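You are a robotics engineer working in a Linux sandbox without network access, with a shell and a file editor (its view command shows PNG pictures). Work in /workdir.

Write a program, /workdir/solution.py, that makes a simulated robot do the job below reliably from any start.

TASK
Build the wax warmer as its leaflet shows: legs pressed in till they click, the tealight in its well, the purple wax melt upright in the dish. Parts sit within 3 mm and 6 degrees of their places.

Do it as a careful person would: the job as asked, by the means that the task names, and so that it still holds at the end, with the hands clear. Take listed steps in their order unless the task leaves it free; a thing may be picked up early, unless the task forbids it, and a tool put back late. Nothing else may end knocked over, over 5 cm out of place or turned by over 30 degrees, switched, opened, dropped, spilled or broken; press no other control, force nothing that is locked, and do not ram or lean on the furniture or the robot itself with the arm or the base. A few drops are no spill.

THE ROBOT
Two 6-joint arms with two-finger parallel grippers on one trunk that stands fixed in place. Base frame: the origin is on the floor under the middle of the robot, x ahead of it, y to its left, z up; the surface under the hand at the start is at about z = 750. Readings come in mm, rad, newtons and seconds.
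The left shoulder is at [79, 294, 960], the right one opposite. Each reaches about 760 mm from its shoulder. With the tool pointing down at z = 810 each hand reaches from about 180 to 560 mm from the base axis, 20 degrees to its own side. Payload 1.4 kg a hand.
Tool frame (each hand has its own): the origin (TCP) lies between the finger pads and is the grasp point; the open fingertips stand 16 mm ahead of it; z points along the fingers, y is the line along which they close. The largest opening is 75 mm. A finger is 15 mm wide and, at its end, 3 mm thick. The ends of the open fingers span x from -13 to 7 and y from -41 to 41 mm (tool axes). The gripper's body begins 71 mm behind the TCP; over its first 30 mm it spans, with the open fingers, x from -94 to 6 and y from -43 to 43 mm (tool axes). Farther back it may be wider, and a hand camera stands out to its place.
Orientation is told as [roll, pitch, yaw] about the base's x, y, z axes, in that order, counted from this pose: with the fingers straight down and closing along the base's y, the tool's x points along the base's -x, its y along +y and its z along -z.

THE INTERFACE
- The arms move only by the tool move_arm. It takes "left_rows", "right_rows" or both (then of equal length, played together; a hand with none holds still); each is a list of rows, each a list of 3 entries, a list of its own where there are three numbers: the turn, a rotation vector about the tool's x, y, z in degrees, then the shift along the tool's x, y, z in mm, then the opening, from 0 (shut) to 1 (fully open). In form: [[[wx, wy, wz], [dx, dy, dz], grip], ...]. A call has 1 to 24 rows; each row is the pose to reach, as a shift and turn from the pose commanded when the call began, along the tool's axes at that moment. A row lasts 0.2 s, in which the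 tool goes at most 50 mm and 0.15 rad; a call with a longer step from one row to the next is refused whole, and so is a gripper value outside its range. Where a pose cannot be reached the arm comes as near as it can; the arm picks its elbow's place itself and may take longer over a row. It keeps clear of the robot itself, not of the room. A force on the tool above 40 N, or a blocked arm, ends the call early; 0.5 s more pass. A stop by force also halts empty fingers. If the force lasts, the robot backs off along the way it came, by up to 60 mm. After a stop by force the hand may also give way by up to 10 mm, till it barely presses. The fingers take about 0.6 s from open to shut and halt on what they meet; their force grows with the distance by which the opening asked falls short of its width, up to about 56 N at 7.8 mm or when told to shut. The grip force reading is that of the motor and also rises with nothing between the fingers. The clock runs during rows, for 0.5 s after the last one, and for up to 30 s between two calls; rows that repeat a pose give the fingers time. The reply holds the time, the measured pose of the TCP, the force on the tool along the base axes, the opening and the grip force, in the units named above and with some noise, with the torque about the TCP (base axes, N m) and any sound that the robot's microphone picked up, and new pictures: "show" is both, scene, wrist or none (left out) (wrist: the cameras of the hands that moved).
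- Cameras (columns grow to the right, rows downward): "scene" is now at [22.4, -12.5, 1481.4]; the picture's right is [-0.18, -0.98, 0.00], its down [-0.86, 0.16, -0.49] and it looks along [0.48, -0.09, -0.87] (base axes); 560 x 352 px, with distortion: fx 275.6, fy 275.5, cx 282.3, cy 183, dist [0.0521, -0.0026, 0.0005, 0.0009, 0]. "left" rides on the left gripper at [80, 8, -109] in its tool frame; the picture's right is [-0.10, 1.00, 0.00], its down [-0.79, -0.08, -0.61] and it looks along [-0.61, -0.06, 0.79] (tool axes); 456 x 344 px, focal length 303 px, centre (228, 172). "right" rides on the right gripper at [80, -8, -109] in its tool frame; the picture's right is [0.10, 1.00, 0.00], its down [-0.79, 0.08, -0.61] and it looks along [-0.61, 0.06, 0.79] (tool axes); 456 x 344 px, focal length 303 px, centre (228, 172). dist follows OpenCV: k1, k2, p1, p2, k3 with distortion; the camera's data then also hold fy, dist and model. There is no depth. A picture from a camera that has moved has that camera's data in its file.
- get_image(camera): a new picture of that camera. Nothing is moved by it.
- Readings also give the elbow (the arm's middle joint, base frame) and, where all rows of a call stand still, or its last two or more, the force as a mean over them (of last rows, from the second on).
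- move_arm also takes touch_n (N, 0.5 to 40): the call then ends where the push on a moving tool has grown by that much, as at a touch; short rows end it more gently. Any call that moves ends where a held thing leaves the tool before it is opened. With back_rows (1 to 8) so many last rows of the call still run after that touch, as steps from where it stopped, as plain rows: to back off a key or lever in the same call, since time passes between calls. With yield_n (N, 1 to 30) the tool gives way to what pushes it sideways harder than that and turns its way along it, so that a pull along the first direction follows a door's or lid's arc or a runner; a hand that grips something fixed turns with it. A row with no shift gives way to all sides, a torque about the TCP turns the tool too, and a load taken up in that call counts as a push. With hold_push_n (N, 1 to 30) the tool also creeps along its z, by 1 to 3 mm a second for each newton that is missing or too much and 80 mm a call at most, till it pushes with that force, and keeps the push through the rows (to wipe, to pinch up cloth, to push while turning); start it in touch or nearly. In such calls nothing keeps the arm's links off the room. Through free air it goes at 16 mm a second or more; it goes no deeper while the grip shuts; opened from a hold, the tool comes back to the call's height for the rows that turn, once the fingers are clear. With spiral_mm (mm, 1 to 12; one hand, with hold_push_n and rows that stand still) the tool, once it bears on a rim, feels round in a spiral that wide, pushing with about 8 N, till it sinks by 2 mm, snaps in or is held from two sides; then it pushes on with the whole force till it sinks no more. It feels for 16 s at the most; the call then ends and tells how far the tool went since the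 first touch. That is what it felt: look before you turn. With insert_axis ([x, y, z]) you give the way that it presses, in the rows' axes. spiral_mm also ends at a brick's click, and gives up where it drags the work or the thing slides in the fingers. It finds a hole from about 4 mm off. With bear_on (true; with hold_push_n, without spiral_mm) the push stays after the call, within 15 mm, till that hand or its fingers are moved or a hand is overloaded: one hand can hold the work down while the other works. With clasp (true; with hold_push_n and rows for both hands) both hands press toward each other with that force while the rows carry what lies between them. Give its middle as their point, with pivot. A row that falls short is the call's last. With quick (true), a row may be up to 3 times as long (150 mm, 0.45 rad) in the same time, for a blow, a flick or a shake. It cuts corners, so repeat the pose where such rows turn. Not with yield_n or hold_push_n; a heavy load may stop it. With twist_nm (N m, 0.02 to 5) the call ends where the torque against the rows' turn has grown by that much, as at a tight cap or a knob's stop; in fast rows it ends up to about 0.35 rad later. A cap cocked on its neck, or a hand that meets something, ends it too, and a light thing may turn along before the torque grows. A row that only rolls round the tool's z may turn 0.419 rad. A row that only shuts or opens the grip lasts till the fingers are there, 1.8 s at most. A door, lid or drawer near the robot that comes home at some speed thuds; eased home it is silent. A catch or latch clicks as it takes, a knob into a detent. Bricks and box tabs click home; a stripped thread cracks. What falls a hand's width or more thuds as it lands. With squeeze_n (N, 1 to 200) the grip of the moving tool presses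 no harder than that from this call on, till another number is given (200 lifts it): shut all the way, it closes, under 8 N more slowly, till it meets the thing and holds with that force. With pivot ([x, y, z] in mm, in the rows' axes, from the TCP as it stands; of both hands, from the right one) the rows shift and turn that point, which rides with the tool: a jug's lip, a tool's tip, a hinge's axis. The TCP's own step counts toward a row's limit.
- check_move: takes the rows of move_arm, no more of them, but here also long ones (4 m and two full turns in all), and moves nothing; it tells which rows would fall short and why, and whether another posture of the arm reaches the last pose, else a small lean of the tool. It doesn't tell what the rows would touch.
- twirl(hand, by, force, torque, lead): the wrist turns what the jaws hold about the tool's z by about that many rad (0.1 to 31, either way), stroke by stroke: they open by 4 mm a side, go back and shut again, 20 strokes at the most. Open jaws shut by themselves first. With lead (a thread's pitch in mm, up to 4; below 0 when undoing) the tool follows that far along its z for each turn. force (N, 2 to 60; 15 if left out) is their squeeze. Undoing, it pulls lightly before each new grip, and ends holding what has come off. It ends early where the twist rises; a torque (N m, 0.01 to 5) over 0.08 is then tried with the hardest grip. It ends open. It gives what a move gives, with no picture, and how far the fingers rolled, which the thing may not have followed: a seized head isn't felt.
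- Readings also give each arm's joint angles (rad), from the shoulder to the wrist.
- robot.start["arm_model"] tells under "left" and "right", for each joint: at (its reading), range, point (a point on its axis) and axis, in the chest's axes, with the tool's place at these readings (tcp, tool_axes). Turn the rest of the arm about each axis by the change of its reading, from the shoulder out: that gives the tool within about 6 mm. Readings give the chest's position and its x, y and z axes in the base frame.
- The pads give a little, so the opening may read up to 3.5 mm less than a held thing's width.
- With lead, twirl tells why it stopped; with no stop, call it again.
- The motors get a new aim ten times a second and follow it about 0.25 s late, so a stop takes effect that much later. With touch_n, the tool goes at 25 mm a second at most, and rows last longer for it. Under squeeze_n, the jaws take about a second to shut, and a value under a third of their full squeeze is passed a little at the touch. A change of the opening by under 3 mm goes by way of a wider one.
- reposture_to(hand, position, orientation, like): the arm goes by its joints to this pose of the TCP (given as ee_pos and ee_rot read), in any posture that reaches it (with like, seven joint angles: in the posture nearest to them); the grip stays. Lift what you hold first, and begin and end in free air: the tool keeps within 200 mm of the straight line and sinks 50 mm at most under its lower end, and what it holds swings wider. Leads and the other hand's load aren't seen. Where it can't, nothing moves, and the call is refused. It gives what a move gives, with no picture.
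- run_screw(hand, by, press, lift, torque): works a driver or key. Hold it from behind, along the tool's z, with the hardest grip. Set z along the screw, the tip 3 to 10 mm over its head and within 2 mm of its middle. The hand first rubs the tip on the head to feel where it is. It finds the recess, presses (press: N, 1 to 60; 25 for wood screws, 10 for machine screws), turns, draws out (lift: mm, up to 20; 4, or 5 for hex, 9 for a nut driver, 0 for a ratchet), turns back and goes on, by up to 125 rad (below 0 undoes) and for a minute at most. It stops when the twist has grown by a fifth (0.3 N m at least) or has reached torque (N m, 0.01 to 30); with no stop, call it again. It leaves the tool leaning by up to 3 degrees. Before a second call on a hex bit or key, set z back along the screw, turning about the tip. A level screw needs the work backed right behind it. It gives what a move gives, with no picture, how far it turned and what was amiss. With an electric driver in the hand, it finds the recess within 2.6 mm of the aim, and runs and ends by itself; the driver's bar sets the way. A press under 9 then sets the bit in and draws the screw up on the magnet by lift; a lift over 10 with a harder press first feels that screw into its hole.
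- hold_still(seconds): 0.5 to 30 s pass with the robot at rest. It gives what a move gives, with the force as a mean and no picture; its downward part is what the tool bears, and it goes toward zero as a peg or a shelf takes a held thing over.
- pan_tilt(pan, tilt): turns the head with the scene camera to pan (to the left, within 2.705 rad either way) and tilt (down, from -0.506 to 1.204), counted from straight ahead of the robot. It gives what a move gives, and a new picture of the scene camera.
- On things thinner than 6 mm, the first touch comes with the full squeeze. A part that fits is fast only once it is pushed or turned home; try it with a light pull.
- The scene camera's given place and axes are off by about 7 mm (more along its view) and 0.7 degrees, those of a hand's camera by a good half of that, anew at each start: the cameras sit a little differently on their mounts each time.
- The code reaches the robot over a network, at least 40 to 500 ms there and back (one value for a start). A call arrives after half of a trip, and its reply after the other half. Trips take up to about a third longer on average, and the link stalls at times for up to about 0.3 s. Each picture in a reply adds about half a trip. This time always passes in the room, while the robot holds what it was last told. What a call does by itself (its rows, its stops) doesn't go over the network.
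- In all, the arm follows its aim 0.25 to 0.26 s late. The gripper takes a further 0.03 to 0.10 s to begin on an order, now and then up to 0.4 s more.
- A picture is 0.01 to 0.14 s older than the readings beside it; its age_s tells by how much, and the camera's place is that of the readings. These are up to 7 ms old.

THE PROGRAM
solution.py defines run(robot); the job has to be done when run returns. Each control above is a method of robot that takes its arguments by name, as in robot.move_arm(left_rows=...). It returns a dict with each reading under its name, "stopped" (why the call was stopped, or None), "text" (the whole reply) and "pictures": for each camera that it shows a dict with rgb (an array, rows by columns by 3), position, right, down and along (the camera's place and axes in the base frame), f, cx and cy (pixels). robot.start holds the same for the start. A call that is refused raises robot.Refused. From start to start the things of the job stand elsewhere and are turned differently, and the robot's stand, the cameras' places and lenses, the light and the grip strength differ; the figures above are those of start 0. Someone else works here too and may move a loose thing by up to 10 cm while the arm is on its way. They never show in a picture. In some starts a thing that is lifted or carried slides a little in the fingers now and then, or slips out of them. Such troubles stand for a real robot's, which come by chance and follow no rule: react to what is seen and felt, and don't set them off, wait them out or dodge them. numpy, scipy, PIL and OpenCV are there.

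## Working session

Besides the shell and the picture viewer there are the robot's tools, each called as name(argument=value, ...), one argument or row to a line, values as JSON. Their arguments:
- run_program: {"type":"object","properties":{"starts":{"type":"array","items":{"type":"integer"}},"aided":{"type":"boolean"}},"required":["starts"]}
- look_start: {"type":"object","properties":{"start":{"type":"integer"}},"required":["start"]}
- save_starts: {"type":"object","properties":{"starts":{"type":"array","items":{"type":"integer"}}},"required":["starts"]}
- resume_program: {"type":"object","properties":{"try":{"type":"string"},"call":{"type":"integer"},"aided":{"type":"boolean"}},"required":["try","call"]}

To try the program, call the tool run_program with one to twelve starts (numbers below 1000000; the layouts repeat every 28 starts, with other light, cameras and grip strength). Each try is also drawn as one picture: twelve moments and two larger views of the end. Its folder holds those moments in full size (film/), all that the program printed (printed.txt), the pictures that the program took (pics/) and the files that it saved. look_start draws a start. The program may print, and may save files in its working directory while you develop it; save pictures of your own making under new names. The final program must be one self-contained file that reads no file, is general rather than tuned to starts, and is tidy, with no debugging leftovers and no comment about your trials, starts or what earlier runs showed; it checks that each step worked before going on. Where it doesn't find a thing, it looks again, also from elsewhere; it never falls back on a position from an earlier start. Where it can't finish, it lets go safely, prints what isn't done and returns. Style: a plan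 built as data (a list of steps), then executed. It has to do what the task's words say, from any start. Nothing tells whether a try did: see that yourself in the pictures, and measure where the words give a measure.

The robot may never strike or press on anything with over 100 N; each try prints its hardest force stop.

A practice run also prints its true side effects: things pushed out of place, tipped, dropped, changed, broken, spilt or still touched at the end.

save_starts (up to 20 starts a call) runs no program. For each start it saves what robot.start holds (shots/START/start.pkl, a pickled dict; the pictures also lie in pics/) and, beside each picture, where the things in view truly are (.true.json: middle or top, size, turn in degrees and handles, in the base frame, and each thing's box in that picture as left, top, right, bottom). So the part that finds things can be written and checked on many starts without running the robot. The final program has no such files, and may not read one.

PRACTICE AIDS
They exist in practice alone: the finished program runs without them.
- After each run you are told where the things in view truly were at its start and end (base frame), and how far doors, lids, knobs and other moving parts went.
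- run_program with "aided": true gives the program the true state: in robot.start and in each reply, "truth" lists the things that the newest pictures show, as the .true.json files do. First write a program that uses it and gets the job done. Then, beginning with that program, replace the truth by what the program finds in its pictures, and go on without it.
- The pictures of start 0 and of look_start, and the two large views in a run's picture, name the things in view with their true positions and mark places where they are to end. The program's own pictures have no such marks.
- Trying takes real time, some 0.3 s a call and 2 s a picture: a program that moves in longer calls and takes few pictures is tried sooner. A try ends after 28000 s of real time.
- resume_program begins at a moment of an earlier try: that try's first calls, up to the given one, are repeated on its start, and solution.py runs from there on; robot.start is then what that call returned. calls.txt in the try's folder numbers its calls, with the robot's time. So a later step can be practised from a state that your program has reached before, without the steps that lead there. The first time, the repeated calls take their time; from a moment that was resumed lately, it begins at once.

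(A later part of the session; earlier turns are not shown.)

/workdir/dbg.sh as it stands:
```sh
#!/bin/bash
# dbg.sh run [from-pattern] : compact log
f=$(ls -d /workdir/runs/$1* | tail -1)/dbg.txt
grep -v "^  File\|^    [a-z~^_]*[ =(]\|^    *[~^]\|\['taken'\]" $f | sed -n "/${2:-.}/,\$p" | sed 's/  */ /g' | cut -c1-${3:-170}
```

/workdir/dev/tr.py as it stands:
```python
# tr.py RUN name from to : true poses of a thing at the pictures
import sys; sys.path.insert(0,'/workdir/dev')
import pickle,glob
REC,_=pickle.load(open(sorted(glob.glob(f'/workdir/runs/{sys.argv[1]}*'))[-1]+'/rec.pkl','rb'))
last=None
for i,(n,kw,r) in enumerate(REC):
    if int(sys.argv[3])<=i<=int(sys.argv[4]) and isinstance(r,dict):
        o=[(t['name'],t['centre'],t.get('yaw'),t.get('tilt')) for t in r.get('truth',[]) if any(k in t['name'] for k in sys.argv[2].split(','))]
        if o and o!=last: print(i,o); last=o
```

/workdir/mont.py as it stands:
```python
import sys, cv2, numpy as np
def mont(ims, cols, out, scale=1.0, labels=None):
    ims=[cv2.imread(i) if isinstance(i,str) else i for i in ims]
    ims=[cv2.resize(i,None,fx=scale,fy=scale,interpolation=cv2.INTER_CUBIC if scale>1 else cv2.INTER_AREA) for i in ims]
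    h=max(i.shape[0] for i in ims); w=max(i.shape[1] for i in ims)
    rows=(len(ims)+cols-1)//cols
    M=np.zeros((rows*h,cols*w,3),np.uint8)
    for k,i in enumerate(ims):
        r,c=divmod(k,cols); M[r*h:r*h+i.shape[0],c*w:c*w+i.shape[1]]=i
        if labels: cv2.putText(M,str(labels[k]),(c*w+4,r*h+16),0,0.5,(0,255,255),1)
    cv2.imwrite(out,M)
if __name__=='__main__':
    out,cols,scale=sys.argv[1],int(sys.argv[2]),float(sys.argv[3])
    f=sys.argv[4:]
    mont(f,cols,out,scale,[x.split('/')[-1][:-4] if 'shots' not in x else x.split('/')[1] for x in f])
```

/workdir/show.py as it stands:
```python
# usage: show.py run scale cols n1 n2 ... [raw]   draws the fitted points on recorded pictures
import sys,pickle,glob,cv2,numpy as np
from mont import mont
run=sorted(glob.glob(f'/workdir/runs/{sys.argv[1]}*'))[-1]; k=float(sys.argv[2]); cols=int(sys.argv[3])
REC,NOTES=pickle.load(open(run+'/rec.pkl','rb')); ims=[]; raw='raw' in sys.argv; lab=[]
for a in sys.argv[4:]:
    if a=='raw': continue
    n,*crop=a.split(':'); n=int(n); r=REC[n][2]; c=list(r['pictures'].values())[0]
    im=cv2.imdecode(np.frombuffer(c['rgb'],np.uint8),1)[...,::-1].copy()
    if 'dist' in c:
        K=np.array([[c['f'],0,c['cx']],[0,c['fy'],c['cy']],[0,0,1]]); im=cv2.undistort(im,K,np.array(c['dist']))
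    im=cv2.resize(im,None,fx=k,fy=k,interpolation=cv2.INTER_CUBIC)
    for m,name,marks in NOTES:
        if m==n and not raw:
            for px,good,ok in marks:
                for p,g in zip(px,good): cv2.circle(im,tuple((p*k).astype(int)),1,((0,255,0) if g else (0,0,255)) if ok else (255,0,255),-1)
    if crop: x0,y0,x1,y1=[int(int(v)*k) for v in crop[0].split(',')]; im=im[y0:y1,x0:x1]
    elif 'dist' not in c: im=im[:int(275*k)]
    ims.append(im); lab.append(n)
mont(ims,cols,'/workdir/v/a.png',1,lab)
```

```bash
cd /workdir && cat src/h_job.py
```

```text
# ---------------------------------------------------------------- the job

# The part goes to `seat` in the support's axes (in the room's, with no support), sinking `depth` from where it
# could first touch. It is pushed there with `push` newtons, or with none just set down; one that `clicks` is then
# pressed home.
Step = namedtuple('Step', 'name part support seat depth push clicks', defaults=[False])

PRESSES = (9, 12, 17, 23, 30)
ATTEMPTS = 8
PATIENCE = 2                       # looks that miss a held part before it is put down to be found anew


def seat_at(x, y, z):
    return frame(position=(x, y, z))


def pooled(part, costs):
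    """Costs by arm and kind of hold, with the spins that come to the same for the part along an axis of their own."""
    return costs.reshape(*costs.shape[:2], 3 if part.shape.keyed else len(SPINS), -1)


class Job(Scene):
    def __init__(self, robot):
        super().__init__(robot)
        self.mounted, self.tried = [], []

    def plan(self):
        return [Step('tealight in its well', self.tealight, self.base, seat_at(0, 0, 17), 5, 3),
                Step('first leg pressed in', None, self.base, None, 11, 6, True),
                Step('second leg pressed in', None, self.base, None, 11, 6, True),
                Step('third leg pressed in', None, self.base, None, 11, 6, True),
                Step('ring on the legs', self.ring, self.base, seat_at(0, 0, 97), 12, 2),
                Step('dish in the ring', self.dish, self.ring, seat_at(0, 0, -6), 6, 0),
                Step('melt in the dish', self.melt, self.dish, seat_at(0, 0, 5), 21, 0)]

    def complete(self, step):
        """Fill in which leg goes next and into which hole: the nearest leg into the farthest free hole."""
        if step.part is not None:
            return step
        away = lambda T: np.linalg.norm(T[:2, 3])
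        leg = min((leg for leg in self.legs if leg not in self.mounted),
                  key=lambda leg: (leg.known and leg.parent is self.block, away(leg.pose())))
        holes = self.vacant(self.base, [seat_at(*hole, 11) for hole in HOLES], leg)
        return step._replace(part=leg, seat=max(holes, key=lambda hole: away(self.base.pose() @ hole)))

    def vacant(self, support, holes, leg):
        taken = [other.relative() for other in self.legs if other is not leg and other.parent is support]
        return [hole for hole in holes if all(np.linalg.norm((T - hole)[:2, 3]) > 20 for T in taken)]

    def seat_pose(self, step):
        T = step.seat if step.support is None else step.support.pose() @ step.seat
        if step.support in (self.ring, self.dish):
            T[:2, 3] = (T[:2, 3] + self.base.pose()[:2, 3]) / 2
        return T

    def offset(self, step):
        return (step.part.pose() - self.seat_pose(step))[:3, 3]

    def entered(self, step):
        """Whether a leg is far enough in its hole to stick there."""
        offset = self.offset(step)
        return step.clicks and offset[2] < step.depth - 2.5 and np.linalg.norm(offset[:2]) < 3 and self.upright(step)

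    def upright(self, step):
        return tilt_of(invert(self.seat_pose(step)) @ step.part.pose()) < 5 * DEG

    def seated(self, step, tolerance):
        place = step.part.pose()[:3, 3]
        off_axis = max(np.linalg.norm((place - thing.pose()[:3, 3])[:2]) for thing in (step.support, self.base))
        return off_axis < tolerance and abs(self.offset(step)[2]) < 2.5 and self.upright(step)

    # choosing a grasp

    def stops(self, part):
        """Lists of places to put a part down and take it anew: its block, else on the table, upright at best.

        A part that cannot be turned all the way is let go leaning, and tips the rest by itself.
        """
        shape, spots = part.shape, []
        if shape is LEG:
            yield [Step('leg put back', part, self.block, slot, 11, 2) for slot in self.vacant(self.block, SLOTS, part)]
        grid = self.corner() + list(product(range(-330, -130, 20), range(0, 640, 20), [10]))
        free = np.min([thing.distance(grid) for thing in self.things() if thing is not part], 0)
        awkward = 0.1 * np.linalg.norm(grid - part.middle(), axis=1) + 0.15 * abs(grid[:, 0] - 380)
        for i in np.argsort(awkward - np.minimum(free, 110)):
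            if free[i] > max(shape.radius, shape.height / 2) + 12 and len(spots) < 4:
                if all(np.linalg.norm(grid[i] - spot) > 110 for spot in spots):
                    spots.append(grid[i])
        for (tilt, height), lean in product(shape.rests[:2], (0, 12, 25)):
            middle = TABLE + height * np.cos(lean * DEG) + shape.radius * np.sin(lean * DEG)
            headings = np.arange(0, 360 if tilt + lean else 1, 30) * DEG
            poses = [shape.lying(heading, tilt + lean, [*spot[:2], middle]) for spot in spots for heading in headings]
            yield [Step(f'{shape.name} put down', part, None, T, 4, 0) for T in poses]

    def grasp_costs(self, part, T, holds, kinds, width=None):
        """The cost of each hold of some kinds, with each arm, for a part at T."""
        width, slack = width or opening_for(part.shape, T), 0.5 if tilt_of(T) < 0.1 else 5.0
        costs = np.full((2, *holds.shape[:2]), np.inf)
        for side, arm in enumerate(self.arms):
            costs[side, kinds] = self.room(arm).hold_costs(part, T @ holds[kinds], width, slack)
        return pooled(part, costs)

    def carry_costs(self, step, arm):
        """The cost of bringing the held part to a seat, for each spin of it."""
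        spins = SPINS[::12] if step.part.shape.keyed and step.support else SPINS
        hands = self.seat_pose(step) @ spins @ invert(step.part.relative())
        return self.room(arm).hold_costs(step.part, hands, arm.width + 8, 3.0), hands

    def next_move(self, step):
        """The arm and hold for the part, and where it goes with them: to its seat, or to a stop on the way.

        The hold is None for a part that is in a hand already, and so is the arm for one that no hand can take.
        """
        part, (holds, pitches) = step.part, hold_poses(step.part.shape.grip)
        carrier = part.parent if isinstance(part.parent, Arm) else None
        if carrier and self.entered(step):
            return carrier, None, step
        if carrier and carrier.unseen < PATIENCE and self.carry_costs(step, carrier)[0].min() < np.inf:
            return carrier, None, step
        usable = (pitches >= -65) & (pitches <= 10)
        goal = self.grasp_costs(part, self.seat_pose(step), holds, usable, part.shape.grip.width + 8).min(2)
        goal += (0.7 * abs(pitches + 24) + 1.5 * np.maximum(-pitches - 35, 0) + 0.5 * holds[:, 0, 2, 3])[:, None]

        def onward(stop):
            """The cost of the way to a stop, and of going on from there unless the part is left to tip."""
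            T, cost = self.seat_pose(stop), 0
            if stop.support or any(abs(tilt * DEG - tilt_of(T)) < 0.01 for tilt, _ in part.shape.rests):
                cost = (self.grasp_costs(part, T, holds, usable).min(2) + goal).min()
            return min(cost, 500) + 0.15 * np.linalg.norm(T[:3, 3] - part.middle())

        if carrier:
            return carrier, None, self.put_down(carrier, onward)
        picks = self.grasp_costs(part, part.pose(), holds, np.ones(len(holds), bool)) + self.repeats(part, holds)
        possible = np.isfinite(picks).any((0, 2, 3))
        for moves in chain([[step]], self.stops(part)) if possible.any() else ():
            arrivals = [goal if move is step else self.grasp_costs(part, self.seat_pose(move), holds, possible).min(2)
                        + onward(move) for move in moves]
            totals = np.array([picks + arrival[:, :, None] for arrival in arrivals]).reshape(-1, 2, *holds.shape[:2])
            if np.isfinite(totals).any():
                move, side, kind, spin = np.unravel_index(totals.argmin(), totals.shape)
                self.tried.append((part, side, (part.pose() @ holds[kind, spin])[:3, :3]))
                return self.arms[side], holds[kind, spin], moves[move]
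        return None, None, step

    def repeats(self, part, holds):
        """An added cost for holds like those that were tried on the part before."""
        costs, turns = np.zeros((2, *holds.shape[:2])), (part.pose() @ holds)[..., :3, :3]
        for old, side, R in self.tried:
            costs[side] += 15 * (old is part) * ((turns * R).sum((-1, -2)) > 2.9)
        return pooled(part, costs)

    def put_down(self, arm, onward=lambda stop: 0):
        """The best stop for the part that an arm holds."""
        for stops in self.stops(arm.held):
            costs = [self.carry_costs(stop, arm)[0].min() + onward(stop) for stop in stops]
            if np.isfinite(costs).any():
                return stops[np.argmin(costs)]
        raise Mishap(f'cannot put the {arm.held.shape.name} down')

    # taking a part

    def astray(self, part):
        self.disturb(part)
        part.lost = True
        return Mishap(f'the {part.shape.name} is not where it was')

    def pick(self, part, arm, hold):
        grip, planned = part.shape.grip, part.pose()
        opening = opening_for(part.shape, planned)
        tip_gap = self.room(arm).grip_gaps(arm.reach(planned @ hold), opening, part)[1]
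        hand = lambda gap: raised(part.pose() @ hold, gap + max(0.7 - tip_gap, 0))

        def check():
            if self.look([arm], [part])[1] or np.linalg.norm((part.pose() - planned)[:3, 3]) > 15:
                raise self.astray(part)

        arm.set_opening(opening)
        self.travel(arm, above(arm, hand(0), 85))
        in_view = np.interp(np.pi - tilt_of(hand(0)), np.array([25, 35, 55]) * DEG, (85, 62, 45))
        if in_view < 80:
            arm.feel(arm.line(hand(in_view)), 20.0)
        check()
        arm.feel(arm.line(hand(33)), 20.0)
        check()
        arm.settle(hand(20), ANCHOR, 1.0)
        check()
        for _ in range(3):
            arm.feel(arm.line(hand(0)), 6.0)
            check()
            if np.linalg.norm((arm.pose() - hand(0))[:3, 3]) < 3.5:
                break
        arm.set_opening(0, squeeze_n=grip.squeeze)
        self.disturb(part)
        if not grip.width - 6 < arm.width < grip.width + 3:
            part.lost = True
            raise Mishap(f'the fingers missed the {part.shape.name}')
        self.take_hold(arm, part)

    def take_hold(self, arm, part):
        """The part now rides with the hand, centred and squared by the fingers."""
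        T, offset = invert(arm.pose()) @ part.pose(), part.shape.grip.offset
        along = apply(invert(T), ANCHOR)[2] * UP
        R = rotation(np.cross(T[:3, 2], unit(T[:3, 2] * [1, 0, 1]))) @ T[:3, :3]
        point = apply(T, along)
        point[1] = np.sign(point[1]) * offset
        part.put(arm, frame(R, point - R @ along), np.zeros(6))
        askew = 0.03 if offset else 0.008
        part.loosen([askew, 0.025, askew, 1.2, 0.5, 1.2], arm.pose())
        arm.held, arm.unseen = part, 0
        self.belief.fade(arm.drift, 0.8, DRIFT)

    def check_hold(self, arm, landmarks=(), watched=False, sunk=False):
        """See that the part is still in the fingers, and how, and that one of some landmarks is in its place.

        A part that is sunk in its seat need not show, nor one that is being put down because it did not.
        """
        part, missed = arm.held, []
        if arm.holds():
            part.loosen([0.002, 0.01, 0.003, 0.25, 0.05, 0.6], arm.grip_axes())
            missed = self.look([arm, self.other(arm)][:1 + watched], [*landmarks, part])[1]
        if not arm.holds():
            raise Mishap(f'the {part.shape.name} slipped out of the fingers')
        if landmarks and all(thing in missed for thing in landmarks):
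            self.in_doubt = True
            raise Mishap(f'the {landmarks[0].shape.name} is not where it was')
        arm.unseen = arm.unseen + 1 if part in missed and not sunk else 0
        if 0 < arm.unseen <= PATIENCE:
            part.loosen([0.03, 0.2, 0.03, 3, 0.3, 5], arm.grip_axes())
            raise Mishap(f'cannot make out the {part.shape.name} in the fingers')

    # freeing a part that has come to lie too close to something

    def shove_ways(self, part):
        """Pairs of a way to come at the part and a stroke to push it by, the best first."""
        hull, ways = apply(part.pose(), part.shape.hull), []
        others = [thing for thing in self.things() if thing is not part]

        def room(points):
            front = points[:, 0].min() - self.table()[0, 0] - 40
            return min(front, self.edge_gap(points), *(thing.distance(points).min() for thing in others))

        for turn, veer, length in product(np.arange(0, 360, 15) * DEG, np.array([0, 25, -25]) * DEG, (70, 30)):
            way = rz(bearing_of(part.pose()) + turn)[:, 0]
            stroke = length * rz(veer) @ way
            now, *later = [room(hull + share * stroke) for share in (0, 0.15, 0.35, 0.65, 1)]
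            if min(later) > min(now, 10) - 1.5:
                rolling = abs(np.sin(turn)) * np.sin(tilt_of(part.pose()))
                far = min(np.linalg.norm(part.middle() + stroke - arm.shoulder) for arm in self.arms)
                ways.append((5 * abs(veer) + 20 * rolling + 0.3 * max(far, 480) - min(later[-1], 30), way, stroke))
        return [way[1:] for way in sorted(ways, key=lambda way: way[0])]

    def shove_plan(self, part):
        """The arm that can push the part into the open with shut fingers, and the poses of its hand."""
        middle, steps, rooms = part.middle(), np.arange(70.0), [self.room(arm) for arm in self.arms]
        turns = np.array(list(product((-40, -20, 0, 20, 40), (0, 20, 35, 48, 60), (0, 45, -45, 90, -90)))) * DEG
        for way, stroke in self.shove_ways(part):
            reach = steps[part.distance(middle - steps[:, None] * way) < 2].max(initial=0)
            path, best = (0 * way, 9 * way, 9 * way + stroke / 2, 9 * way + stroke), (np.inf, None)
            for room, (turn, pitch, spin), aside in product(rooms, turns, (0, 4, -4)):
                R = rz(room.arm.heading_to(middle) + turn) @ ry(-pitch) @ rz(spin) @ TOOL_DOWN
                tip = middle - (reach + 14) * way + aside * np.cross(UP, way)
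                tip[2] = max(middle[2] - 6, TABLE + 2.5) + abs(R[2, :2]) @ [7.3, 2.5]
                hands = [frame(R, tip + shift - R @ TIP_CORNERS.mean(0)) for shift in path]
                cost = 80 * abs(R[:, 0] @ way) + 4 * abs(aside)
                for hand in hands:
                    if cost < best[0]:
                        cost += room.pose_cost(None if hand is hands[0] else part, raised(hand, 4), 0, -0.5)
                best = min(best, (cost, (room.arm, hands)), key=lambda plan: plan[0])
            if best[1]:
                return best[1]
        part.lost = True
        raise Mishap(f'no hand can get at the {part.shape.name}')

    def shove(self, part):
        (arm, hands), planned = self.shove_plan(part), part.middle()
        arm.set_opening(0)
        self.travel(arm, above(arm, hands[0], 85))
        for gap in (35, 15, 0):
            self.look([arm], [part])
            shift = (part.middle() - planned) * [1, 1, 0]
            if np.linalg.norm(shift) > 15:
                raise self.astray(part)
            arm.feel(arm.line(shifted(hands[0], shift + gap * UP)), 10.0)
        self.disturb(part)
        part.put(None, shifted(part.pose(), (hands[-1] - hands[1])[:3, 3]), np.zeros(6), lost=True)
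        arm.feel([arm.reach(shifted(hand, shift)) for hand in hands[1:]], 3.0)
        self.rise(arm, 70)

    # placing a part

    def place(self, step, arm):
        if not self.entered(step):
            self.carry(step, arm)
        if step.support is None:
            arm.feel(arm.line(self.hand_pose(step, 2)), 8.0)
            step.part.lost = True
            return self.release(arm, None)
        watched = self.watch(step, arm)
        warmer = [self.base, self.ring] if self.ring in self.mounted else [self.base]
        landmarks = [self.block] if step.support is self.block else warmer

        def check():
            sunk = step.part.shape is not LEG and self.offset(step)[2] < step.depth / 2
            self.check_hold(arm, landmarks, watched, sunk)

        def centre(gap, stride):
            """Bring the part to a height over its seat, until it is in line with it or has caught on an edge."""
            if abs(self.offset(step)[2] - gap - 7) > 4:
                arm.feel(arm.line(self.hand_pose(step, gap + 7)), stride)
            for _ in range(3):
                arm.settle(self.hand_pose(step, gap), step.part.relative()[:3, 3])
                check()
                offset = self.offset(step)
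                if np.linalg.norm(offset[:2]) < 0.8 or (gap < 1 and offset[2] > 4):
                    return

        check()
        for attempt in range(5):
            if attempt and step.part.shape.keyed:
                step.part.loosen([0, 0, 0.2, 0, 0, 0])
            if not self.entered(step):
                centre(step.depth + 3, 12.0)
            if not step.push:
                centre(0.7, 5.0)
            elif self.sink(step, arm) and step.clicks:
                self.mounted.append(step.part)
                return self.release(arm, step.support)
            else:
                check()
            deep_enough = (max(step.depth / 2, 3) if step.push else 4) + 0.6 * attempt
            if not step.clicks and self.offset(step)[2] < deep_enough:
                return self.release(arm, step.support)
        raise Mishap(f'the {step.part.shape.name} does not go into its place')

    def lift(self, arm):
        """Lift the held part clear of what it stands on or in, further if it slides in the fingers."""
        clear = arm.held.middle()[2] + 22
        for _ in range(3):
            if arm.held.middle()[2] < clear and self.room(arm).clearance(arm.joints(), arm.width) < 20:
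                arm.fly(arm.line(raised(arm.pose(), 32)), 12.0)
                self.check_hold(arm)

    def carry(self, step, arm):
        """Take the part low over the table, so that it cannot fall far, and up only next to a high seat."""
        self.lift(arm)
        costs, hands = self.carry_costs(step, arm)
        if costs.min() == np.inf:
            raise Mishap(f'cannot bring the {step.part.shape.name} to its place as it is held')
        hand, offset = hands[costs.argmin()], self.offset(step)
        aside = BASE.radius + step.part.shape.radius + 35
        if offset[2] < -30 and np.linalg.norm(offset[:2]) > aside:
            near = shifted(hand, aside * unit(offset * [1, 1, 0]))
            stages = [above(arm, near, height) for height in (offset[2] + 20, step.depth + 40)]
            if all(q is not None and self.room(arm).clearance(q, arm.width) > 20 for q in stages):
                for q in stages:
                    self.travel(arm, q)
        self.travel(arm, above(arm, hand, step.depth + 40))
        self.check_hold(arm)
        arm.feel(arm.line(self.hand_pose(step, step.depth + 20)), 12.0)

    def hand_pose(self, step, gap):
        """The pose of the hand that holds the part squarely over its seat."""
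        seat = self.seat_pose(step)
        spin = yaw_of(invert(seat) @ step.part.pose())
        if step.part.shape.keyed and step.support:
            spin -= wrap(spin, 120 * DEG)
        return raised(seat @ frame(rz(spin)) @ invert(step.part.relative()), gap)

    def watch(self, step, arm):
        """Bring the free hand's camera to where it sees the seat from the side."""
        watcher, seat, height = self.other(arm), self.seat_pose(step), step.part.shape.height
        target = apply(seat, 12 * UP)
        turn = wrap(heading_of(arm.pose()) - watcher.sign * 75 * DEG - watcher.heading_to(target))
        must_see = apply(seat, [(0, 0, z) for z in (height if height < 30 else 14, 28, 40)])
        return self.face(watcher, target, turn, -20, 245, must_see)

    def sink(self, step, arm):
        """Lower the part straight into its seat, push it, and ease off. Tells whether it clicked."""
        level, foot = raised(arm.pose(), -self.offset(step)[2]), step.part.relative()[:3, 3]
        short = lambda: max(self.offset(step)[2], 0)
        clicks = self.link.clicks
        if not self.entered(step):
            arm.follow(arm.line(raised(level, step.depth - 5 if step.clicks else -1)), 3.0)
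        arm.press(raised(level, max(short() - 3, -1)), foot, step.push)
        for force in PRESSES if step.clicks else ():
            if self.link.clicks > clicks or (force > 9 and short() > step.depth - 2):
                break
            arm.press(raised(level, max(short() - 2, 0)), foot, force)
        arm.press(raised(level, short() - 1), foot, 0)
        return self.link.clicks > clicks

    def release(self, arm, support):
        part, arm.held = arm.held, None
        part.attach(support)
        arm.set_opening(min(part.shape.grip.width + (5 if support is self.dish else 14), FULL_OPENING))
        top = part.middle()[2] + part.shape.height / 2
        arm.fly(arm.line(raised(arm.pose(), 14)), 6.0)
        self.rise(arm, max(top + 40 - arm.pose()[2, 3], 15))

    def verify(self, step, arm):
        """Look at the part now that it is let go."""
        part = step.part
        if part in self.mounted:
            return part.put(step.support, step.seat, [0.01, 0.01, 0, 0.3, 0.3, 0.3])
        part.loosen([0.03, 0.03, 0.03, 1.0, 1.0, 1.0])
        if step.support in (self.ring, self.dish):
            step.support.loosen([0, 0, 0, 0.8, 0.8, 0])
        if self.look([arm, self.other(arm)], [part])[1]:
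            part.lost = True
            raise Mishap(f'cannot see the {part.shape.name} where it was put')

    def accept(self, step):
        """The part sits in its place; there it lies flat."""
        T = invert(step.support.pose()) @ step.part.pose()
        flat = frame(rz(yaw_of(T)), (*T[:2, 3], step.seat[2, 3]))
        step.part.put(step.support, flat, [0.003, 0.003, 0.01, 0.5, 0.5, 0.3])
        self.mounted.append(step.part)

    # the whole

    def homes(self, step):
        """The supports and seats that the part of a step may be found in."""
        if step.clicks:
            return [(self.block, slot) for slot in self.vacant(self.block, SLOTS, step.part)] + [(self.base, step.seat)]
        return [(self.rest, seat_at(0, 0, 14))] * (step.part is self.ring) + [(step.support, step.seat)]

    def mount(self, step):
        if self.in_doubt or not any(arm.held for arm in self.arms):
            self.survey([self.base])
            self.inspect(self.base)
        step = self.complete(step)
        part = step.part
        for _ in range(8):
            if part in self.mounted:
                return
            if not part.known:
                self.find(part, self.homes(step))
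            if not isinstance(part.parent, Arm):
                tries = sum(old is part for old, _, _ in self.tried)
                if not step.clicks and self.seated(step, min(2.0 + 0.25 * tries, 3.0)):
                    return self.accept(step)
                self.park()
                self.inspect(part)
            arm, hold, move = self.next_move(step)
            if arm is None:
                self.shove(part)
                continue
            if hold is not None:
                self.pick(part, arm, hold)
            self.place(move, arm)
            if part.known:
                self.verify(move, arm)
        raise Mishap(f'the {part.shape.name} does not sit in its place')

    def prepare(self):
        self.survey([self.base, self.block])
        self.calibrate()
        self.wall_gap = next(self.views()).wall_behind(self.leaflet.pose()[:3, 3])
        self.survey(self.untouched)

    def back_off(self):
        """Take the hands straight up from whatever they were at; a leg that sticks in the base stays there."""
        for arm in self.arms:
            part = arm.held
            if part and not arm.holds():
                part.attach(None)
                part.lost, arm.held = True, None
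            elif part and part.shape is LEG and self.base.distance(apply(part.pose(), 2 * UP)) < 0:
                self.release(arm, self.base)
            if arm.grip == 0 and not arm.held:
                arm.set_opening(min(arm.width + 14, FULL_OPENING))
            if self.room(arm).clearance(arm.joints(), arm.width) < 25 or arm.pose()[2, 3] < TABLE + 150:
                self.rise(arm, 70)

    def persist(self, action, *arguments):
        """Try something until it works; the last mishap is passed on."""
        for attempt in range(ATTEMPTS):
            try:
                if attempt:
                    self.back_off()
                return action(*arguments)
            except SETBACKS as mishap:
                if attempt == ATTEMPTS - 1:
                    raise
                print(f'{mishap}; trying again')

    def withdraw(self):
        """Put down whatever is held, and take the hands away."""
        for arm in self.arms:
            if arm.held:
                self.place(self.put_down(arm), arm)
        self.park()

    def build(self):
        steps = self.plan()
        try:
            for arm in self.arms:
                Picture(self.link.robot.start['pictures'][arm.side], arm.camera, []).fit(arm)
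            self.persist(self.prepare)
            for step in steps:
                self.persist(self.mount, step)
        except SETBACKS as mishap:
            print(f'giving up: {mishap}')
            print('not done: ' + '; '.join(step.name for step in steps[len(self.mounted):]))
        try:
            self.back_off()
            self.persist(self.withdraw)
        except SETBACKS as mishap:
            print(f'the hands are not clear: {mishap}')


def run(robot):
    Job(robot).build()
```

```bash
cd /workdir && ./dbg.sh 043_start204 "GRASP dish" 220 | head -110
```

```text
GRASP dish in the ring right pitch 25 h 34 head 0 q [-0. 0.2 2.5 -0. 1.6 -0. ] to [ 463. -107.8 840.9] cpu 107
pick cpu 107
 #318 r n2 p [ 185.4 -533.4 1057.3] F [ 0 0 -1] w 74.9 
 #319 r n13 p [ 353.7 -315.5 866.7] F [0 0 0] w 74.9 
 pic #321 r dish(102 93 d0.8)
 #322 r n4 p [ 358.5 -315.8 816.2] F [ 1 -1 1] w 74.9 
 pic #324 r dish!(180 9 d0.0)
MISHAP the dish is not where it was
back_off cpu 109
 #325 r n7 p [ 358.1 -315.5 887.7] F [-1 0 0] w 74.9 
survey cpu 109
 #326 r n7 p [ 323. -315.7 1058.8] F [ 0 -1 0] w 74.9 
 #327 r n12 p [ 188.1 -532.9 1055.3] F [0 2 0] w 74.9 
 pic #328 s base(24 100 d0.0) leg b(15 100 d0.1) melt(15 100 d0.0)
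find cpu 109
 pic #329 s [white 1.00 0.09] [None 1.00 0.32]
identify at [ 358.5 -311.7 763.2] 32
 #330 r n13 p [ 313.8 -315.9 847.3] F [0 0 1] w 74.9 
 #331 l n24 p [ 475.7 122.9 1035.9] F [-1 0 0] w 74.8 
 #332 l n15 p [ 276.7 -163.1 926.6] F [1 0 0] w 74.8 
 pic #334 r base(41 98 d1.0) teali(20 100 d0.2) leg(25 100 d0.4) dish(47 14 d46.7)
 pic #335 l base(20 100 d3.5) ring(33 62 d0.9) leg(27 100 d0.2) dish(83 72 d49.6)
 WEIGH dish merit 4.4 middle [ 405.4 -326.1 782.4] tilt 34 dir 2 on None cpu 126
 #336 l n10 p [ 176.9 49.9 1063.7] F [0 0 0] w 74.8 
 #337 l n24 p [ 224.4 516.2 1058.9] F [0 0 1] w 74.8 
 #338 l n2 p [ 197.4 533. 1059.6] F [-1 0 -1] w 74.8 
 #339 r n8 p [ 325.4 -314.9 1056.4] F [1 0 0] w 74.9 
 #340 r n12 p [ 186.1 -532.2 1060.5] F [ 0 0 -1] w 74.9 
GRASP dish in the ring right pitch 55 h 31 head -1 q [-0.1 0.4 2.2 0.2 1.6 -0.1] to [ 462.8 -107.6 841.1] cpu 130
pick cpu 130
 #341 r n2 p [ 186. -532.2 1060.4] F [-1 0 0] w 74.9 
 #342 r n14 p [ 406.5 -330.8 882.3] F [0 1 0] w 74.9 
 pic #344 r dish!(151 27 d0.0)
MISHAP the dish is not where it was
back_off cpu 131
 #345 r n7 p [ 407.9 -330.1 954.2] F [-1 0 0] w 74.9 
survey cpu 131
 #346 r n5 p [ 323.3 -317.3 1058.6] F [ 0 1 -1] w 74.9 
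 #347 r n12 p [ 185.5 -530.6 1054.9] F [0 0 0] w 74.9 
 pic #348 s base(24 96 d0.0) leg b(15 100 d0.1) melt(15 100 d0.0)
find cpu 131
 pic #349 s [white 1.00 0.10] [None 1.00 0.31]
identify at [ 405.4 -326.1 782.4] 2
 #350 r n13 p [ 362.4 -328.8 864.1] F [0 0 1] w 74.9 
 #351 l n24 p [ 495.1 131.5 1026.2] F [ 1 -1 1] w 74.8 
 #352 l n15 p [ 303.5 -163.6 915. ] F [ 1 -1 1] w 74.8 
 pic #354 r base(33 97 d1.3) ring(29 100 d0.3) leg(32 100 d0.1) dish(63 12 d21.8)
 pic #355 l base(11 100 d3.2) ring(61 77 d0.8) leg(11 91 d0.1) leg(22 100 d0.1) dish(48 100 d21.9)
 WEIGH dish merit 4.3 middle [ 409.7 -304.9 777.8] tilt 43 dir 1 on None cpu 146
 #356 l n11 p [ 187.8 55.9 1063. ] F [ 0 -1 0] w 74.8 
 #357 l n24 p [ 211.6 523.9 1059.4] F [0 0 1] w 74.8 
 #358 l n1 p [ 200.3 531.3 1059.5] F [0 0 0] w 74.8 
 #359 r n8 p [ 321.2 -326. 1058.1] F [-2 0 -1] w 74.9 
 #360 r n12 p [ 191.5 -534.5 1055.7] F [ 0 -1 1] w 74.9 
GRASP dish in the ring right pitch 65 h 29 head 1 q [-0. 0.4 2.2 0.2 1.5 -0. ] to [ 462.8 -107.7 841.2] cpu 149
pick cpu 149
 #361 r n2 p [ 191.5 -534.5 1055.6] F [0 0 0] w 74.9 
 #362 r n14 p [ 414.9 -314.7 879.4] F [-1 0 0] w 74.9 
 pic #364 r dish!(149 42 d0.0)
MISHAP the dish is not where it was
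back_off cpu 150
 #365 r n8 p [ 414.4 -313.9 950.9] F [-1 0 0] w 74.9 
survey cpu 150
 #366 r n5 p [ 323. -314.7 1056.3] F [0 0 1] w 74.9 
 #367 r n13 p [ 189.2 -533.6 1056.6] F [0 0 0] w 74.9 
 pic #368 s base(24 96 d0.0) leg b(15 100 d0.1) melt(15 100 d0.0)
find cpu 150
 pic #369 s [white 1.00 0.09] [None 1.00 0.32]
identify at [ 409.7 -304.9 777.9] 1
 #370 r n14 p [ 365. -310.6 862.2] F [1 0 2] w 74.9 
 #371 l n24 p [ 457.2 8. 1109.8] F [ 2 -1 1] w 74.8 
 #372 l n15 p [ 347.9 -154.3 945.3] F [-2 2 0] w 74.8 
 pic #374 r base(45 100 d1.1) ring(28 62 d0.1) teali(21 100 d0.2) leg(29 100 d0.1) dish!(65 48 d0.0)
 pic #375 l ring(91 89 d1.3) leg(17 100 d0.0) dish!(86 20 d0.0)
 WEIGH dish merit 0.0 middle [ 409.8 -304.9 777.9] tilt 43 dir 1 on None cpu 164
identify at [ 364. -233. 768.] 0
 #376 l n11 p [ 211.3 71.1 1059.7] F [ 1 0 -1] w 74.8 
 #377 l n24 p [ 200. 532.7 1058.5] F [1 0 0] w 74.8 
 #378 r n8 p [ 322.4 -310. 1058.8] F [ 0 0 -2] w 74.9 
 #379 r n13 p [ 186.6 -534.6 1052.2] F [1 0 0] w 74.9 
 #380 r n16 p [ 322.5 -246.1 851.7] F [1 0 0] w 74.9 
 #381 l n24 p [ 427.9 92.7 1007.5] F [-1 0 0] w 74.8 
 #382 l n11 p [277.1 -91.5 930.2] F [ 1 -1 0] w 74.8 
 pic #384 r base(51 100 d0.7) leg b(17 88 d0.5) ring(61 82 d0.1) teali(11 100 d0.1) leg(29 100 d0.1) dish(149 96 d87.1)
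 pic #385 l base(74 99 d2.3) ring(141 89 d0.7) teali(33 100 d0.0) leg(21 95 d0.1) leg(28 100 d0.4) leg(34 100 d0.1) dish(92 76 d87.1)
 WEIGH dish merit 7.9 middle [ 359.3 -231. 763.3] tilt 0 dir -117 on None cpu 174
 #386 l n8 p [ 191.3 61.2 1064. ] F [0 0 0] w 74.8 
 #387 l n24 p [ 212.7 526.3 1055. ] F [1 0 0] w 74.8 
 #388 l n1 p [ 199.8 533.1 1053.3] F [1 0 0] w 74.8 
 #389 r n8 p [ 319. -249.6 1059.1] F [-1 0 -1] w 74.9 
 #390 r n15 p [ 188. -535.2 1051.3] F [0 0 0] w 74.9 
GRASP dish in the ring right pitch 25 h 34 head 20 q [ 0.2 0.2 2.5 0. 1.5 -0.1] to [ 462.9 -107.8 841.1] cpu 177
pick cpu 177
 #391 r n2 p [ 188. -535.2 1051.4] F [-1 1 1] w 74.9 
 #392 r n17 p [ 359.4 -235.8 868.7] F [1 0 0] w 74.9 
 pic #394 r dish(89 96 d1.0)
 #395 r n4 p [ 357.6 -236.6 816.2] F [0 1 1] w 74.9 
 pic #397 r dish(181 100 d0.8)
 #398 r n3 p [ 359.2 -239.2 803.9] F [-1 0 -1] w 74.9 
 #399 r n4 p [ 360. -237.8 804.1] F [1 0 1] w 74.9 
 pic #401 r dish(182 100 d0.6)
 #402 r n5 p [ 356.6 -240. 782.9] F [0 0 0] w 74.9 
 pic #404 r dish(178 95 d0.3)
 #405 r n2 p [ 359.6 -234.5 784.1] F [1 0 0] w 74.9 
 pic #407 r dish(181 96 d0.3)
 #408 r n2 p [ 360.8 -233.4 784.2] F [-1 -1 1] w 56.4 
place cpu 181
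 #409 r n5 p [ 363.3 -233.2 818.2] F [ 1 0 -1] w 56.4 
 pic #411 r dish(167 88 d0.2)
 = off [-102. -119.8 -56.6] tilt 0.5 in hand [13.2 -0.2 31.7] -25.7
```

```bash
cd /workdir && ./dbg.sh 043_start208 "GRASP dish" 220 | head -70
```

```text
GRASP dish in the ring right pitch 25 h 34 head 0 q [0.1 0.5 2. 0.2 1.6 0.1] to [ 528. -124.6 840.8] cpu 78
pick cpu 78
 #306 r n2 p [ 180. -527.9 1045.7] F [ 0 0 -1] w 75.0 
 #307 r n17 p [ 459.7 -285.2 864.3] F [-1 0 0] w 75.0 
 pic #309 r dish(100 98 d0.1)
 #310 r n4 p [ 462. -286.2 813.8] F [0 0 1] w 75.0 
 pic #312 r dish!(175 4 d0.0)
MISHAP the dish is not where it was
back_off cpu 81
 #313 r n8 p [ 462.4 -285.9 884.7] F [-1 0 0] w 75.0 
survey cpu 81
 #314 r n8 p [ 318.1 -287.2 1053.4] F [2 0 1] w 75.0 
 #315 r n14 p [ 182.2 -528.7 1053.8] F [ 0 0 -1] w 75.0 
 pic #316 s base(20 95 d0.0) leg b(12 100 d0.0) melt(17 100 d0.0)
find cpu 81
 pic #317 s [white 0.98 0.06] [None 0.99 0.34]
identify at [ 468.6 -275.1 763.3] 74
 #318 r n16 p [ 426.8 -287.2 835.3] F [ 1 -1 0] w 75.0 
 #319 l n24 p [437.1 -12.8 931.8] F [ 1 -1 0] w 74.5 
 #320 l n7 p [ 348.9 -125.8 906.7] F [0 0 0] w 74.5 
 pic #322 r base(49 100 d0.5) ring(12 0 d0.0) teali(28 100 d0.3) leg(27 100 d0.2) leg(35 97 d0.2) dish(84 80 d26.7)
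 pic #323 l base(70 97 d3.3) ring(140 75 d1.2) teali(36 90 d0.1) melt(21 64 d0.1) leg(18 89 d0.0) leg(35 97 d0.0) leg(38 97 d0.2) dish(35 17 d26.4)
 WEIGH dish merit 4.0 middle [ 473. -275.2 787.1] tilt 36 dir 2 on None cpu 97
 #324 l n11 p [ 209.9 68.4 1067.3] F [ 1 -1 1] w 74.5 
 #325 l n24 p [ 206.6 532.3 1055.3] F [ 0 1 -1] w 74.5 
 #326 r n10 p [ 317.3 -288.5 1053.4] F [-1 1 -1] w 75.0 
 #327 r n14 p [ 183.2 -528.3 1052.7] F [0 0 0] w 75.0 
GRASP dish in the ring right pitch 40 h 33 head 3 q [0.1 0.8 1.4 0.9 1.6 0. ] to [ 528.1 -124.7 841.3] cpu 100
pick cpu 100
 #328 r n2 p [ 183.3 -528.4 1053. ] F [0 0 0] w 75.0 
 #329 r n17 p [ 477.6 -286. 890.9] F [0 0 1] w 75.0 
 pic #331 r dish!(145 7 d0.0)
MISHAP the dish is not where it was
back_off cpu 101
 #332 r n7 p [ 475.7 -286.1 962.4] F [4 0 1] w 75.0 lag [ 3 21 -25 14 -8 2]
survey cpu 101
 #333 r n7 p [ 318.3 -292.5 1053.2] F [1 0 1] w 75.0 
 #334 r n14 p [ 184.1 -528.1 1055. ] F [-1 0 0] w 75.0 
 pic #335 s base(20 95 d0.0) leg b(12 92 d0.0) melt(17 100 d0.0)
find cpu 102
 pic #336 s [white 0.99 0.06] [None 0.99 0.34]
identify at [ 403. -338. 768.] 0
 #337 r n13 p [ 359.2 -344.9 839.8] F [-1 1 2] w 75.0 
 #338 l n24 p [446.4 -9.3 950.9] F [-1 1 -1] w 74.5 
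 #339 l n10 p [ 303.6 -179.7 921.7] F [-1 2 -2] w 74.5 lag [ -1 1 29 -25 -4 -7]
 pic #341 r base(43 100 d1.1) teali(13 100 d0.1) melt(42 97 d1.2) leg(19 100 d0.1) leg(19 95 d0.0) dish(149 100 d93.7)
 pic #342 l base(17 100 d4.1) melt(24 88 d1.5) leg(11 100 d0.0) dish(87 69 d93.8)
 WEIGH dish merit 7.2 middle [ 399.3 -336.6 763.5] tilt 0 dir -179 on None cpu 115
 #343 l n11 p [ 180.6 58. 1058.5] F [ 0 -2 1] w 74.5 
 #344 l n24 p [ 220.6 525.9 1059.1] F [0 1 0] w 74.5 
 #345 l n1 p [ 207.8 534.3 1059.2] F [0 1 1] w 74.5 
 #346 r n9 p [ 315.2 -334.9 1055. ] F [ 0 0 -2] w 75.0 
 #347 r n12 p [ 183.8 -528.4 1051. ] F [0 0 0] w 75.0 
GRASP dish in the ring right pitch 25 h 34 head -20 q [-0.1 0.3 2.3 0.1 1.7 0.2] to [ 528.4 -124.9 841.3] cpu 120
pick cpu 120
 #348 r n2 p [ 183.7 -528.5 1051.1] F [0 0 0] w 75.0 
 #349 r n13 p [ 390.4 -342.8 863.2] F [0 0 0] w 75.0 
 pic #351 r dish(99 96 d0.9)
 #352 r n4 p [ 392.7 -343.5 814.2] F [0 0 2] w 75.0 
 pic #354 r dish(175 100 d1.9)
 #355 r n2 p [ 389.2 -346.9 800.1] F [0 1 0] w 75.0 
 #356 r n5 p [ 390.2 -345.2 800.6] F [ 0 -1 1] w 75.0 
 pic #358 r dish(181 92 d0.4)
 #359 r n5 p [ 390.9 -345.7 781.3] F [0 0 0] w 75.0 
 pic #361 r dish(179 88 d0.1)
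 #362 r n2 p [ 390.8 -345.6 780. ] F [ 0 -1 1] w 55.5 
place cpu 123
 #363 r n5 p [ 389.8 -344.8 812.7] F [ 0 0 -1] w 55.5 
 pic #365 r dish(160 91 d0.1)
 = off [-130.9 -212.4 -58.6] tilt 0.1 in hand [10.6 0.1 31.9] -24.8
```

```bash
cd /workdir && cat src/g_scene.py
```

```text
# ---------------------------------------------------------------- the things on the table

SLOTS = [frame(position=(0, y, 11)) for y in (-50, 0, 50)]           # of the legs, in their block
FAINT_MATCH, SURE_MATCH = 1.7, 3.5


class Scene:
    """The things on the table, and the ways to find them."""

    def __init__(self, robot):
        self.belief = belief = Belief()
        self.link = Link(robot, belief)
        self.arms = self.link.arms
        self.head = Body(belief, None, None, np.eye(4), [0.01, 0.01, 0.01, 6, 6, 8])
        self.ahead = self.gaze = tuple(robot.start['head pan, tilt'])
        self.untouched = [Body(belief, shape) for shape in (LEAFLET, BASE, BLOCK, RING, DISH, TEALIGHT, MELT)]
        self.leaflet, self.base, self.block, self.ring, self.dish, self.tealight, self.melt = self.untouched
        self.legs = [Body(belief, LEG, self.block, slot, [0.012, 0.012, 0, 1, 1, 0.4]) for slot in SLOTS]
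        self.rest = Body(belief, REST, self.ring, frame(position=(0, 0, -14)))
        self.bodies = self.untouched + self.legs + [self.rest]
        self.wall_gap, self.in_doubt = 97.0, False

    def things(self):
        return [thing for thing in self.bodies if thing.known]

    def other(self, arm):
        return self.arms[1 - self.arms.index(arm)]

    def room(self, arm):
        return Room(arm, self.other(arm), self.things(), self.corner())

    def corner(self):
        """The foot of the wall behind the leaflet; it is taken to be nearer once an arm has touched something."""
        if not self.leaflet.known:
            return np.array([2000, 0, TABLE])
        return self.leaflet.pose()[:3, 3] + [self.wall_gap - min(15 * sum(arm.bumps for arm in self.arms), 30), 0, 0]

    def table(self, beyond=30):
        """The corners of the table inside its wooden border, with a strip beyond the wall for what stands tall."""
        if not self.leaflet.known:
            return np.array([[0, -1000, 0], [1000, 250, 0]])
        return self.corner() + [[-378, -230, 0], [beyond, 715, 0]]

    def edge_gap(self, points):
        """How far inside the table's edges some points lie, at the least."""
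        low, high = self.table(0) + [[-17, -15, 0], [11, 20, 0]]
        return np.minimum(points - low, high - points)[..., :2].min()

    def disturb(self, part):
        """The part is no longer as it was laid out."""
        if part in self.untouched:
            self.untouched.remove(part)
        if self.rest.parent is part:
            self.rest.attach(None)

    # moving about

    def rise(self, arm, height):
        """Take a hand straight up, as far as it goes."""
        lifts = [above(arm, arm.pose(), share * height) for share in (0.25, 0.5, 1)]
        arm.fly([q for q in lifts if q is not None] or [arm.joints()], 15.0)

    def travel(self, arm, goal):
        if goal is None:
            raise Mishap(f'the {arm.side} hand cannot reach that far')
        if abs(goal - arm.joints()).max() > 0.06:
            route = self.room(arm).route(goal)
            if not route:
                raise Mishap(f'the {arm.side} arm has no free way')
            arm.fly(route, 25.0 if arm.held else 38.0)

    def park(self):
        """Take both arms out of the view; one may have to wait for the other."""
        first, second = sorted(self.arms, key=lambda arm: arm.held is not None)
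        for turn, arm in enumerate((first, second, first)):
            try:
                if abs(arm.park - arm.joints()).max() > 0.2:
                    self.travel(arm, tucked(arm, arm.joints()))
                    self.travel(arm, arm.park)
            except Mishap:
                if turn:
                    raise

    def face(self, arm, target, turn=0, pitch=-20, distance=220, must_see=()):
        """Bring a hand's camera to where it sees a point, if it can."""
        solids = [thing for thing in self.things() if not isinstance(thing.parent, Arm)]
        if arm.grip < 1:
            arm.set_opening(FULL_OPENING)
        route = self.room(arm).vantage(target, arm.heading_to(target) + turn, pitch * DEG, distance, solids, must_see)
        if route:
            arm.fly(route)
        return bool(route)

    # looking

    def picture(self, arm=None):
        name = arm.side if arm else 'scene'
        data = self.link.call('get_image', camera=name)['pictures'][name]
        if not arm:
            self.head.local = camera_pose(data)
        return Picture(data, arm.camera if arm else self.head, self.things() + self.arms)

    def look(self, arms, focus=()):
        """Correct the belief by the hands' pictures. Returns them, and the things in `focus` that were missed."""
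        self.link.call('hold_still', seconds=0.5)
        pictures = [self.picture(arm) for arm in arms]
        missed = [thing for thing in focus if weigh(pictures, thing, shifts(thing)) <= 0]
        for picture, thing in product(pictures, self.things()):
            if thing in focus and thing not in missed and not thing.spin_known():
                picture.fit_spin(thing)
            elif thing not in focus and thing not in (self.leaflet, self.rest):
                picture.track(thing)
        return pictures, missed

    def views(self):
        """Pictures of the table: straight ahead first, then from elsewhere."""
        for turn, nod in ((0, 0), (0.35, 0.1), (-0.35, 0.1), (0, -0.15)):
            self.park()
            gaze = (self.ahead[0] + turn, min(self.ahead[1] + nod, 1.2))
            if gaze != self.gaze:
                self.link.call('pan_tilt', pan=gaze[0], tilt=gaze[1])
                self.head.loosen([0.003, 0.003, 0.003, 1, 1, 1])
                self.gaze = gaze
            yield self.picture()
        for arm, share in product([arm for arm in self.arms[::-1] if not arm.held], (0, 1)):
            self.park()
            if self.leaflet.known:
                self.face(arm, self.corner() + [-230, 250 + arm.sign * (70 + 220 * share), 0], 0, -5, 380)
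            else:
                self.travel(arm, np.r_[0.5 * share, arm.park[1:]])
            yield self.picture(arm)

    def survey(self, needed):
        """Find the things that are laid out, or see that they are still where they were."""
        missing, self.in_doubt = self.untouched, False
        for picture in self.views():
            missing = [thing for thing in missing if not self.locate(picture, thing)]
            if not any(thing in missing for thing in needed):
                return
        raise Mishap('cannot find the ' + ', the '.join(t.shape.name for t in needed if t in missing))

    def alike(self, thing):
        """The other known things that could be taken for this one by their colour."""
        warm = (BLOCK, REST, LEG, TEALIGHT)
        return [other for other in self.things() if thing not in (other, other.parent)
                and (other is self.leaflet or (thing.shape in warm and other.shape in warm))]

    def locate(self, picture, thing):
        """Find a standing thing in a picture of the table; the leaflet comes first."""
        if thing.known and (thing is self.leaflet or picture.fit(thing) > 0):
            return True
        if not (self.leaflet.known or thing is self.leaflet):
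            return False
        score, T = picture.search(thing.shape.mark, self.table(), self.alike(thing))[0]
        if score < 0.4:
            return False
        if thing.known:
            if np.linalg.norm((T - thing.pose())[:2, 3]) < 10:
                return True
            if thing.shape.keyed:
                T[:3, :3] = rz(yaw_of(thing.pose()))
            elif (T[:3, 0] @ thing.pose()[:3, 0]) < 0:
                T = T @ frame(rz(np.pi))
        spin = 1.0 if thing.shape.keyed else 0.06 if len(thing.shape.mark.headings) > 1 else 0
        sigma = [0.002, 0.002, spin, 15, 15, 6 if thing is self.ring and thing.known else 0.3]
        before = thing.save()
        thing.put(None, raised(T, 14 * (thing is self.ring)), sigma)
        picture.solids = self.things() + self.arms
        if picture.track(thing, search=picture.camera is not self.head) or score > 0.7:
            return True
        thing.restore(before)
        picture.solids = self.things() + self.arms
        return False

    def calibrate(self):
        """Learn each arm's errors from views of the base."""
        for arm in self.arms:
            for turn, pitch, distance in ((0, -15, 300), (30, -35, 260), (-30, -20, 240)):
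                if self.face(arm, self.base.middle(), turn * DEG, pitch, distance) and self.look([arm], [self.base])[1]:
                    self.belief.reset(arm.offset, 1.6 * OFFSETS)
                    raise Mishap(f'the {arm.side} hand does not see the base')
                arm.berth = 0.0
            self.park()

    def inspect(self, thing):
        """Look at a thing with three holes from close by until it is known how they lie."""
        target = apply(thing.pose(), thing.shape.height * UP)
        arms = sorted(self.arms, key=lambda arm: abs(np.linalg.norm(target - arm.shoulder) - 420))
        for distance, arm in product((220, 190), arms):
            if not thing.spin_known() and not arm.held and self.face(arm, target, 0, -12, distance):
                if self.look([arm], [thing])[1]:
                    raise Mishap(f'the {thing.shape.name} is not where it was')
                self.park()
        if not thing.spin_known():
            raise Mishap(f'cannot see the holes of the {thing.shape.name}')

    # a part that has gone astray

    def find(self, part, homes):
        """Search for a part in its homes (support, pose), where it was left and where it shows; see how it lies."""
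        spots, tried, last = [support.pose() @ seat for support, seat in homes], [], part.middle()
        if last[2] < TABLE + 35:
            spots.append(frame(rz(bearing_of(part.pose())), last))
        for picture in self.views():
            spots += self.sightings(picture, part)
            best = (FAINT_MATCH, None)
            for spot in sorted(spots, key=lambda spot: np.linalg.norm(spot[:2, 3] - last[:2])):
                if part.lost and all(np.linalg.norm(spot - old) > 12 for old in tried):
                    tried.append(spot)
                    merit = self.identify(part, spot, homes)
                    part.lost, best = merit <= SURE_MATCH, max(best, (merit, spot), key=lambda match: match[0])
            if part.lost and best[1] is not None:
                part.lost = self.identify(part, best[1], homes) <= FAINT_MATCH
            if not part.lost:
                return self.park()
        raise Mishap(f'cannot find the {part.shape.name}')

    def sightings(self, picture, part):
        """Where the part's colour or something unknown shows, on the table or on what the line of sight meets first."""
        mark, things = part.shape.mark, self.things()
        coloured = picture.search(mark, self.table(120), self.alike(part), alone=False)
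        unknown = picture.search(mark._replace(colour=None), self.table(-25), things)
        places = [T for score, T in coloured if score > 0.25] + [T for score, T in unknown if score > 0.3]
        spots = []
        for T in places[:4]:
            point = T[:3, 3] + mark.height * UP
            ray = point + np.arange(160, -1, -2)[:, None] * unit(picture.camera.pose()[:3, 3] - point)
            met = np.min([thing.distance(ray) for thing in things if thing.shape is not LEG], 0) < 5
            point = ray[met.argmax()] if met.any() else point
            if point[0] < self.corner()[0] + 10:
                spots.append(frame(T[:3, :3], point))
        return spots

    def identify(self, part, spot, homes):
        """Look at a spot from close by. Returns how much speaks for the part being there."""
        point = spot[:3, 3]
        self.park()
        arms = sorted(self.arms, key=lambda arm: np.linalg.norm(point - arm.shoulder))
        arms = [arm for arm in arms if self.face(arm, point, must_see=[point + 10 * UP])]
        pictures, others = self.look(arms)[0], self.things()
        for picture in pictures:
            picture.solids.append(part)
        merit = weigh(pictures, part, self.guesses(part, spot, homes))
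        middle = part.middle()
        free = min(self.edge_gap(middle), *(thing.distance(middle) for thing in others if thing is not self.rest)) > 1
        return merit * (free and np.linalg.norm((middle - point)[:2]) < 60)

    def guesses(self, part, spot, homes):
        """The ways in which a part may lie near a spot: at home, flat on the table, or leaning on something."""
        shape, point = part.shape, spot[:3, 3]
        spin = [0, 0, 1.0 * shape.keyed, 0, 0, 0]
        for support, seat in homes:
            if np.linalg.norm((support.pose() @ seat - spot)[:2, 3]) < 70:
                part.put(support, raised(seat, 2), np.add(spin, [0.05, 0.05, 0, 2, 2, 3]), lost=True)
                yield 1.0
        turns = 2 if shape is LEG else 10
        for (rest, height), lean, turn in product(shape.rests, (None, 0, 18, -18), range(turns)):
            tilt = rest + (lean or 0)
            if 0 <= tilt <= 180 and (tilt % 180 or not turn) and (not lean or shape is LEG or rest == 0):
                middle = np.r_[point[:2], TABLE + height] if lean is None else point
                part.put(None, shape.lying(yaw_of(spot) + 2 * np.pi * turn / turns, tilt, middle), spin, lost=True)
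                heading = 0.5 * turns ** 0.5 / 7 * bool(tilt % 180)
                sigma = [0.005, 0.005, heading, 9, 9, 0.3] if lean is None else [0.12, 0.12, heading, 9, 9, 9]
                part.loosen(sigma, frame(position=middle))
                yield 1.0 if lean is None else 0.0
```

```bash
cd /workdir && python3 dev/tr.py 043_start204 "dish" 318 340; python3 show.py 043_start204 1.0 3 324 329 334 335 354 355
```

```text
318 [('dish ring', [468.0, -115.0, 851.0], -134.0, 0), ('warmer dish', [359.0, -317.0, 763.0], 43.0, 0)]
322 [('dish ring', [468.0, -115.0, 851.0], -134.0, 0), ('warmer dish', [362.0, -237.0, 763.0], 42.0, 0)]
```

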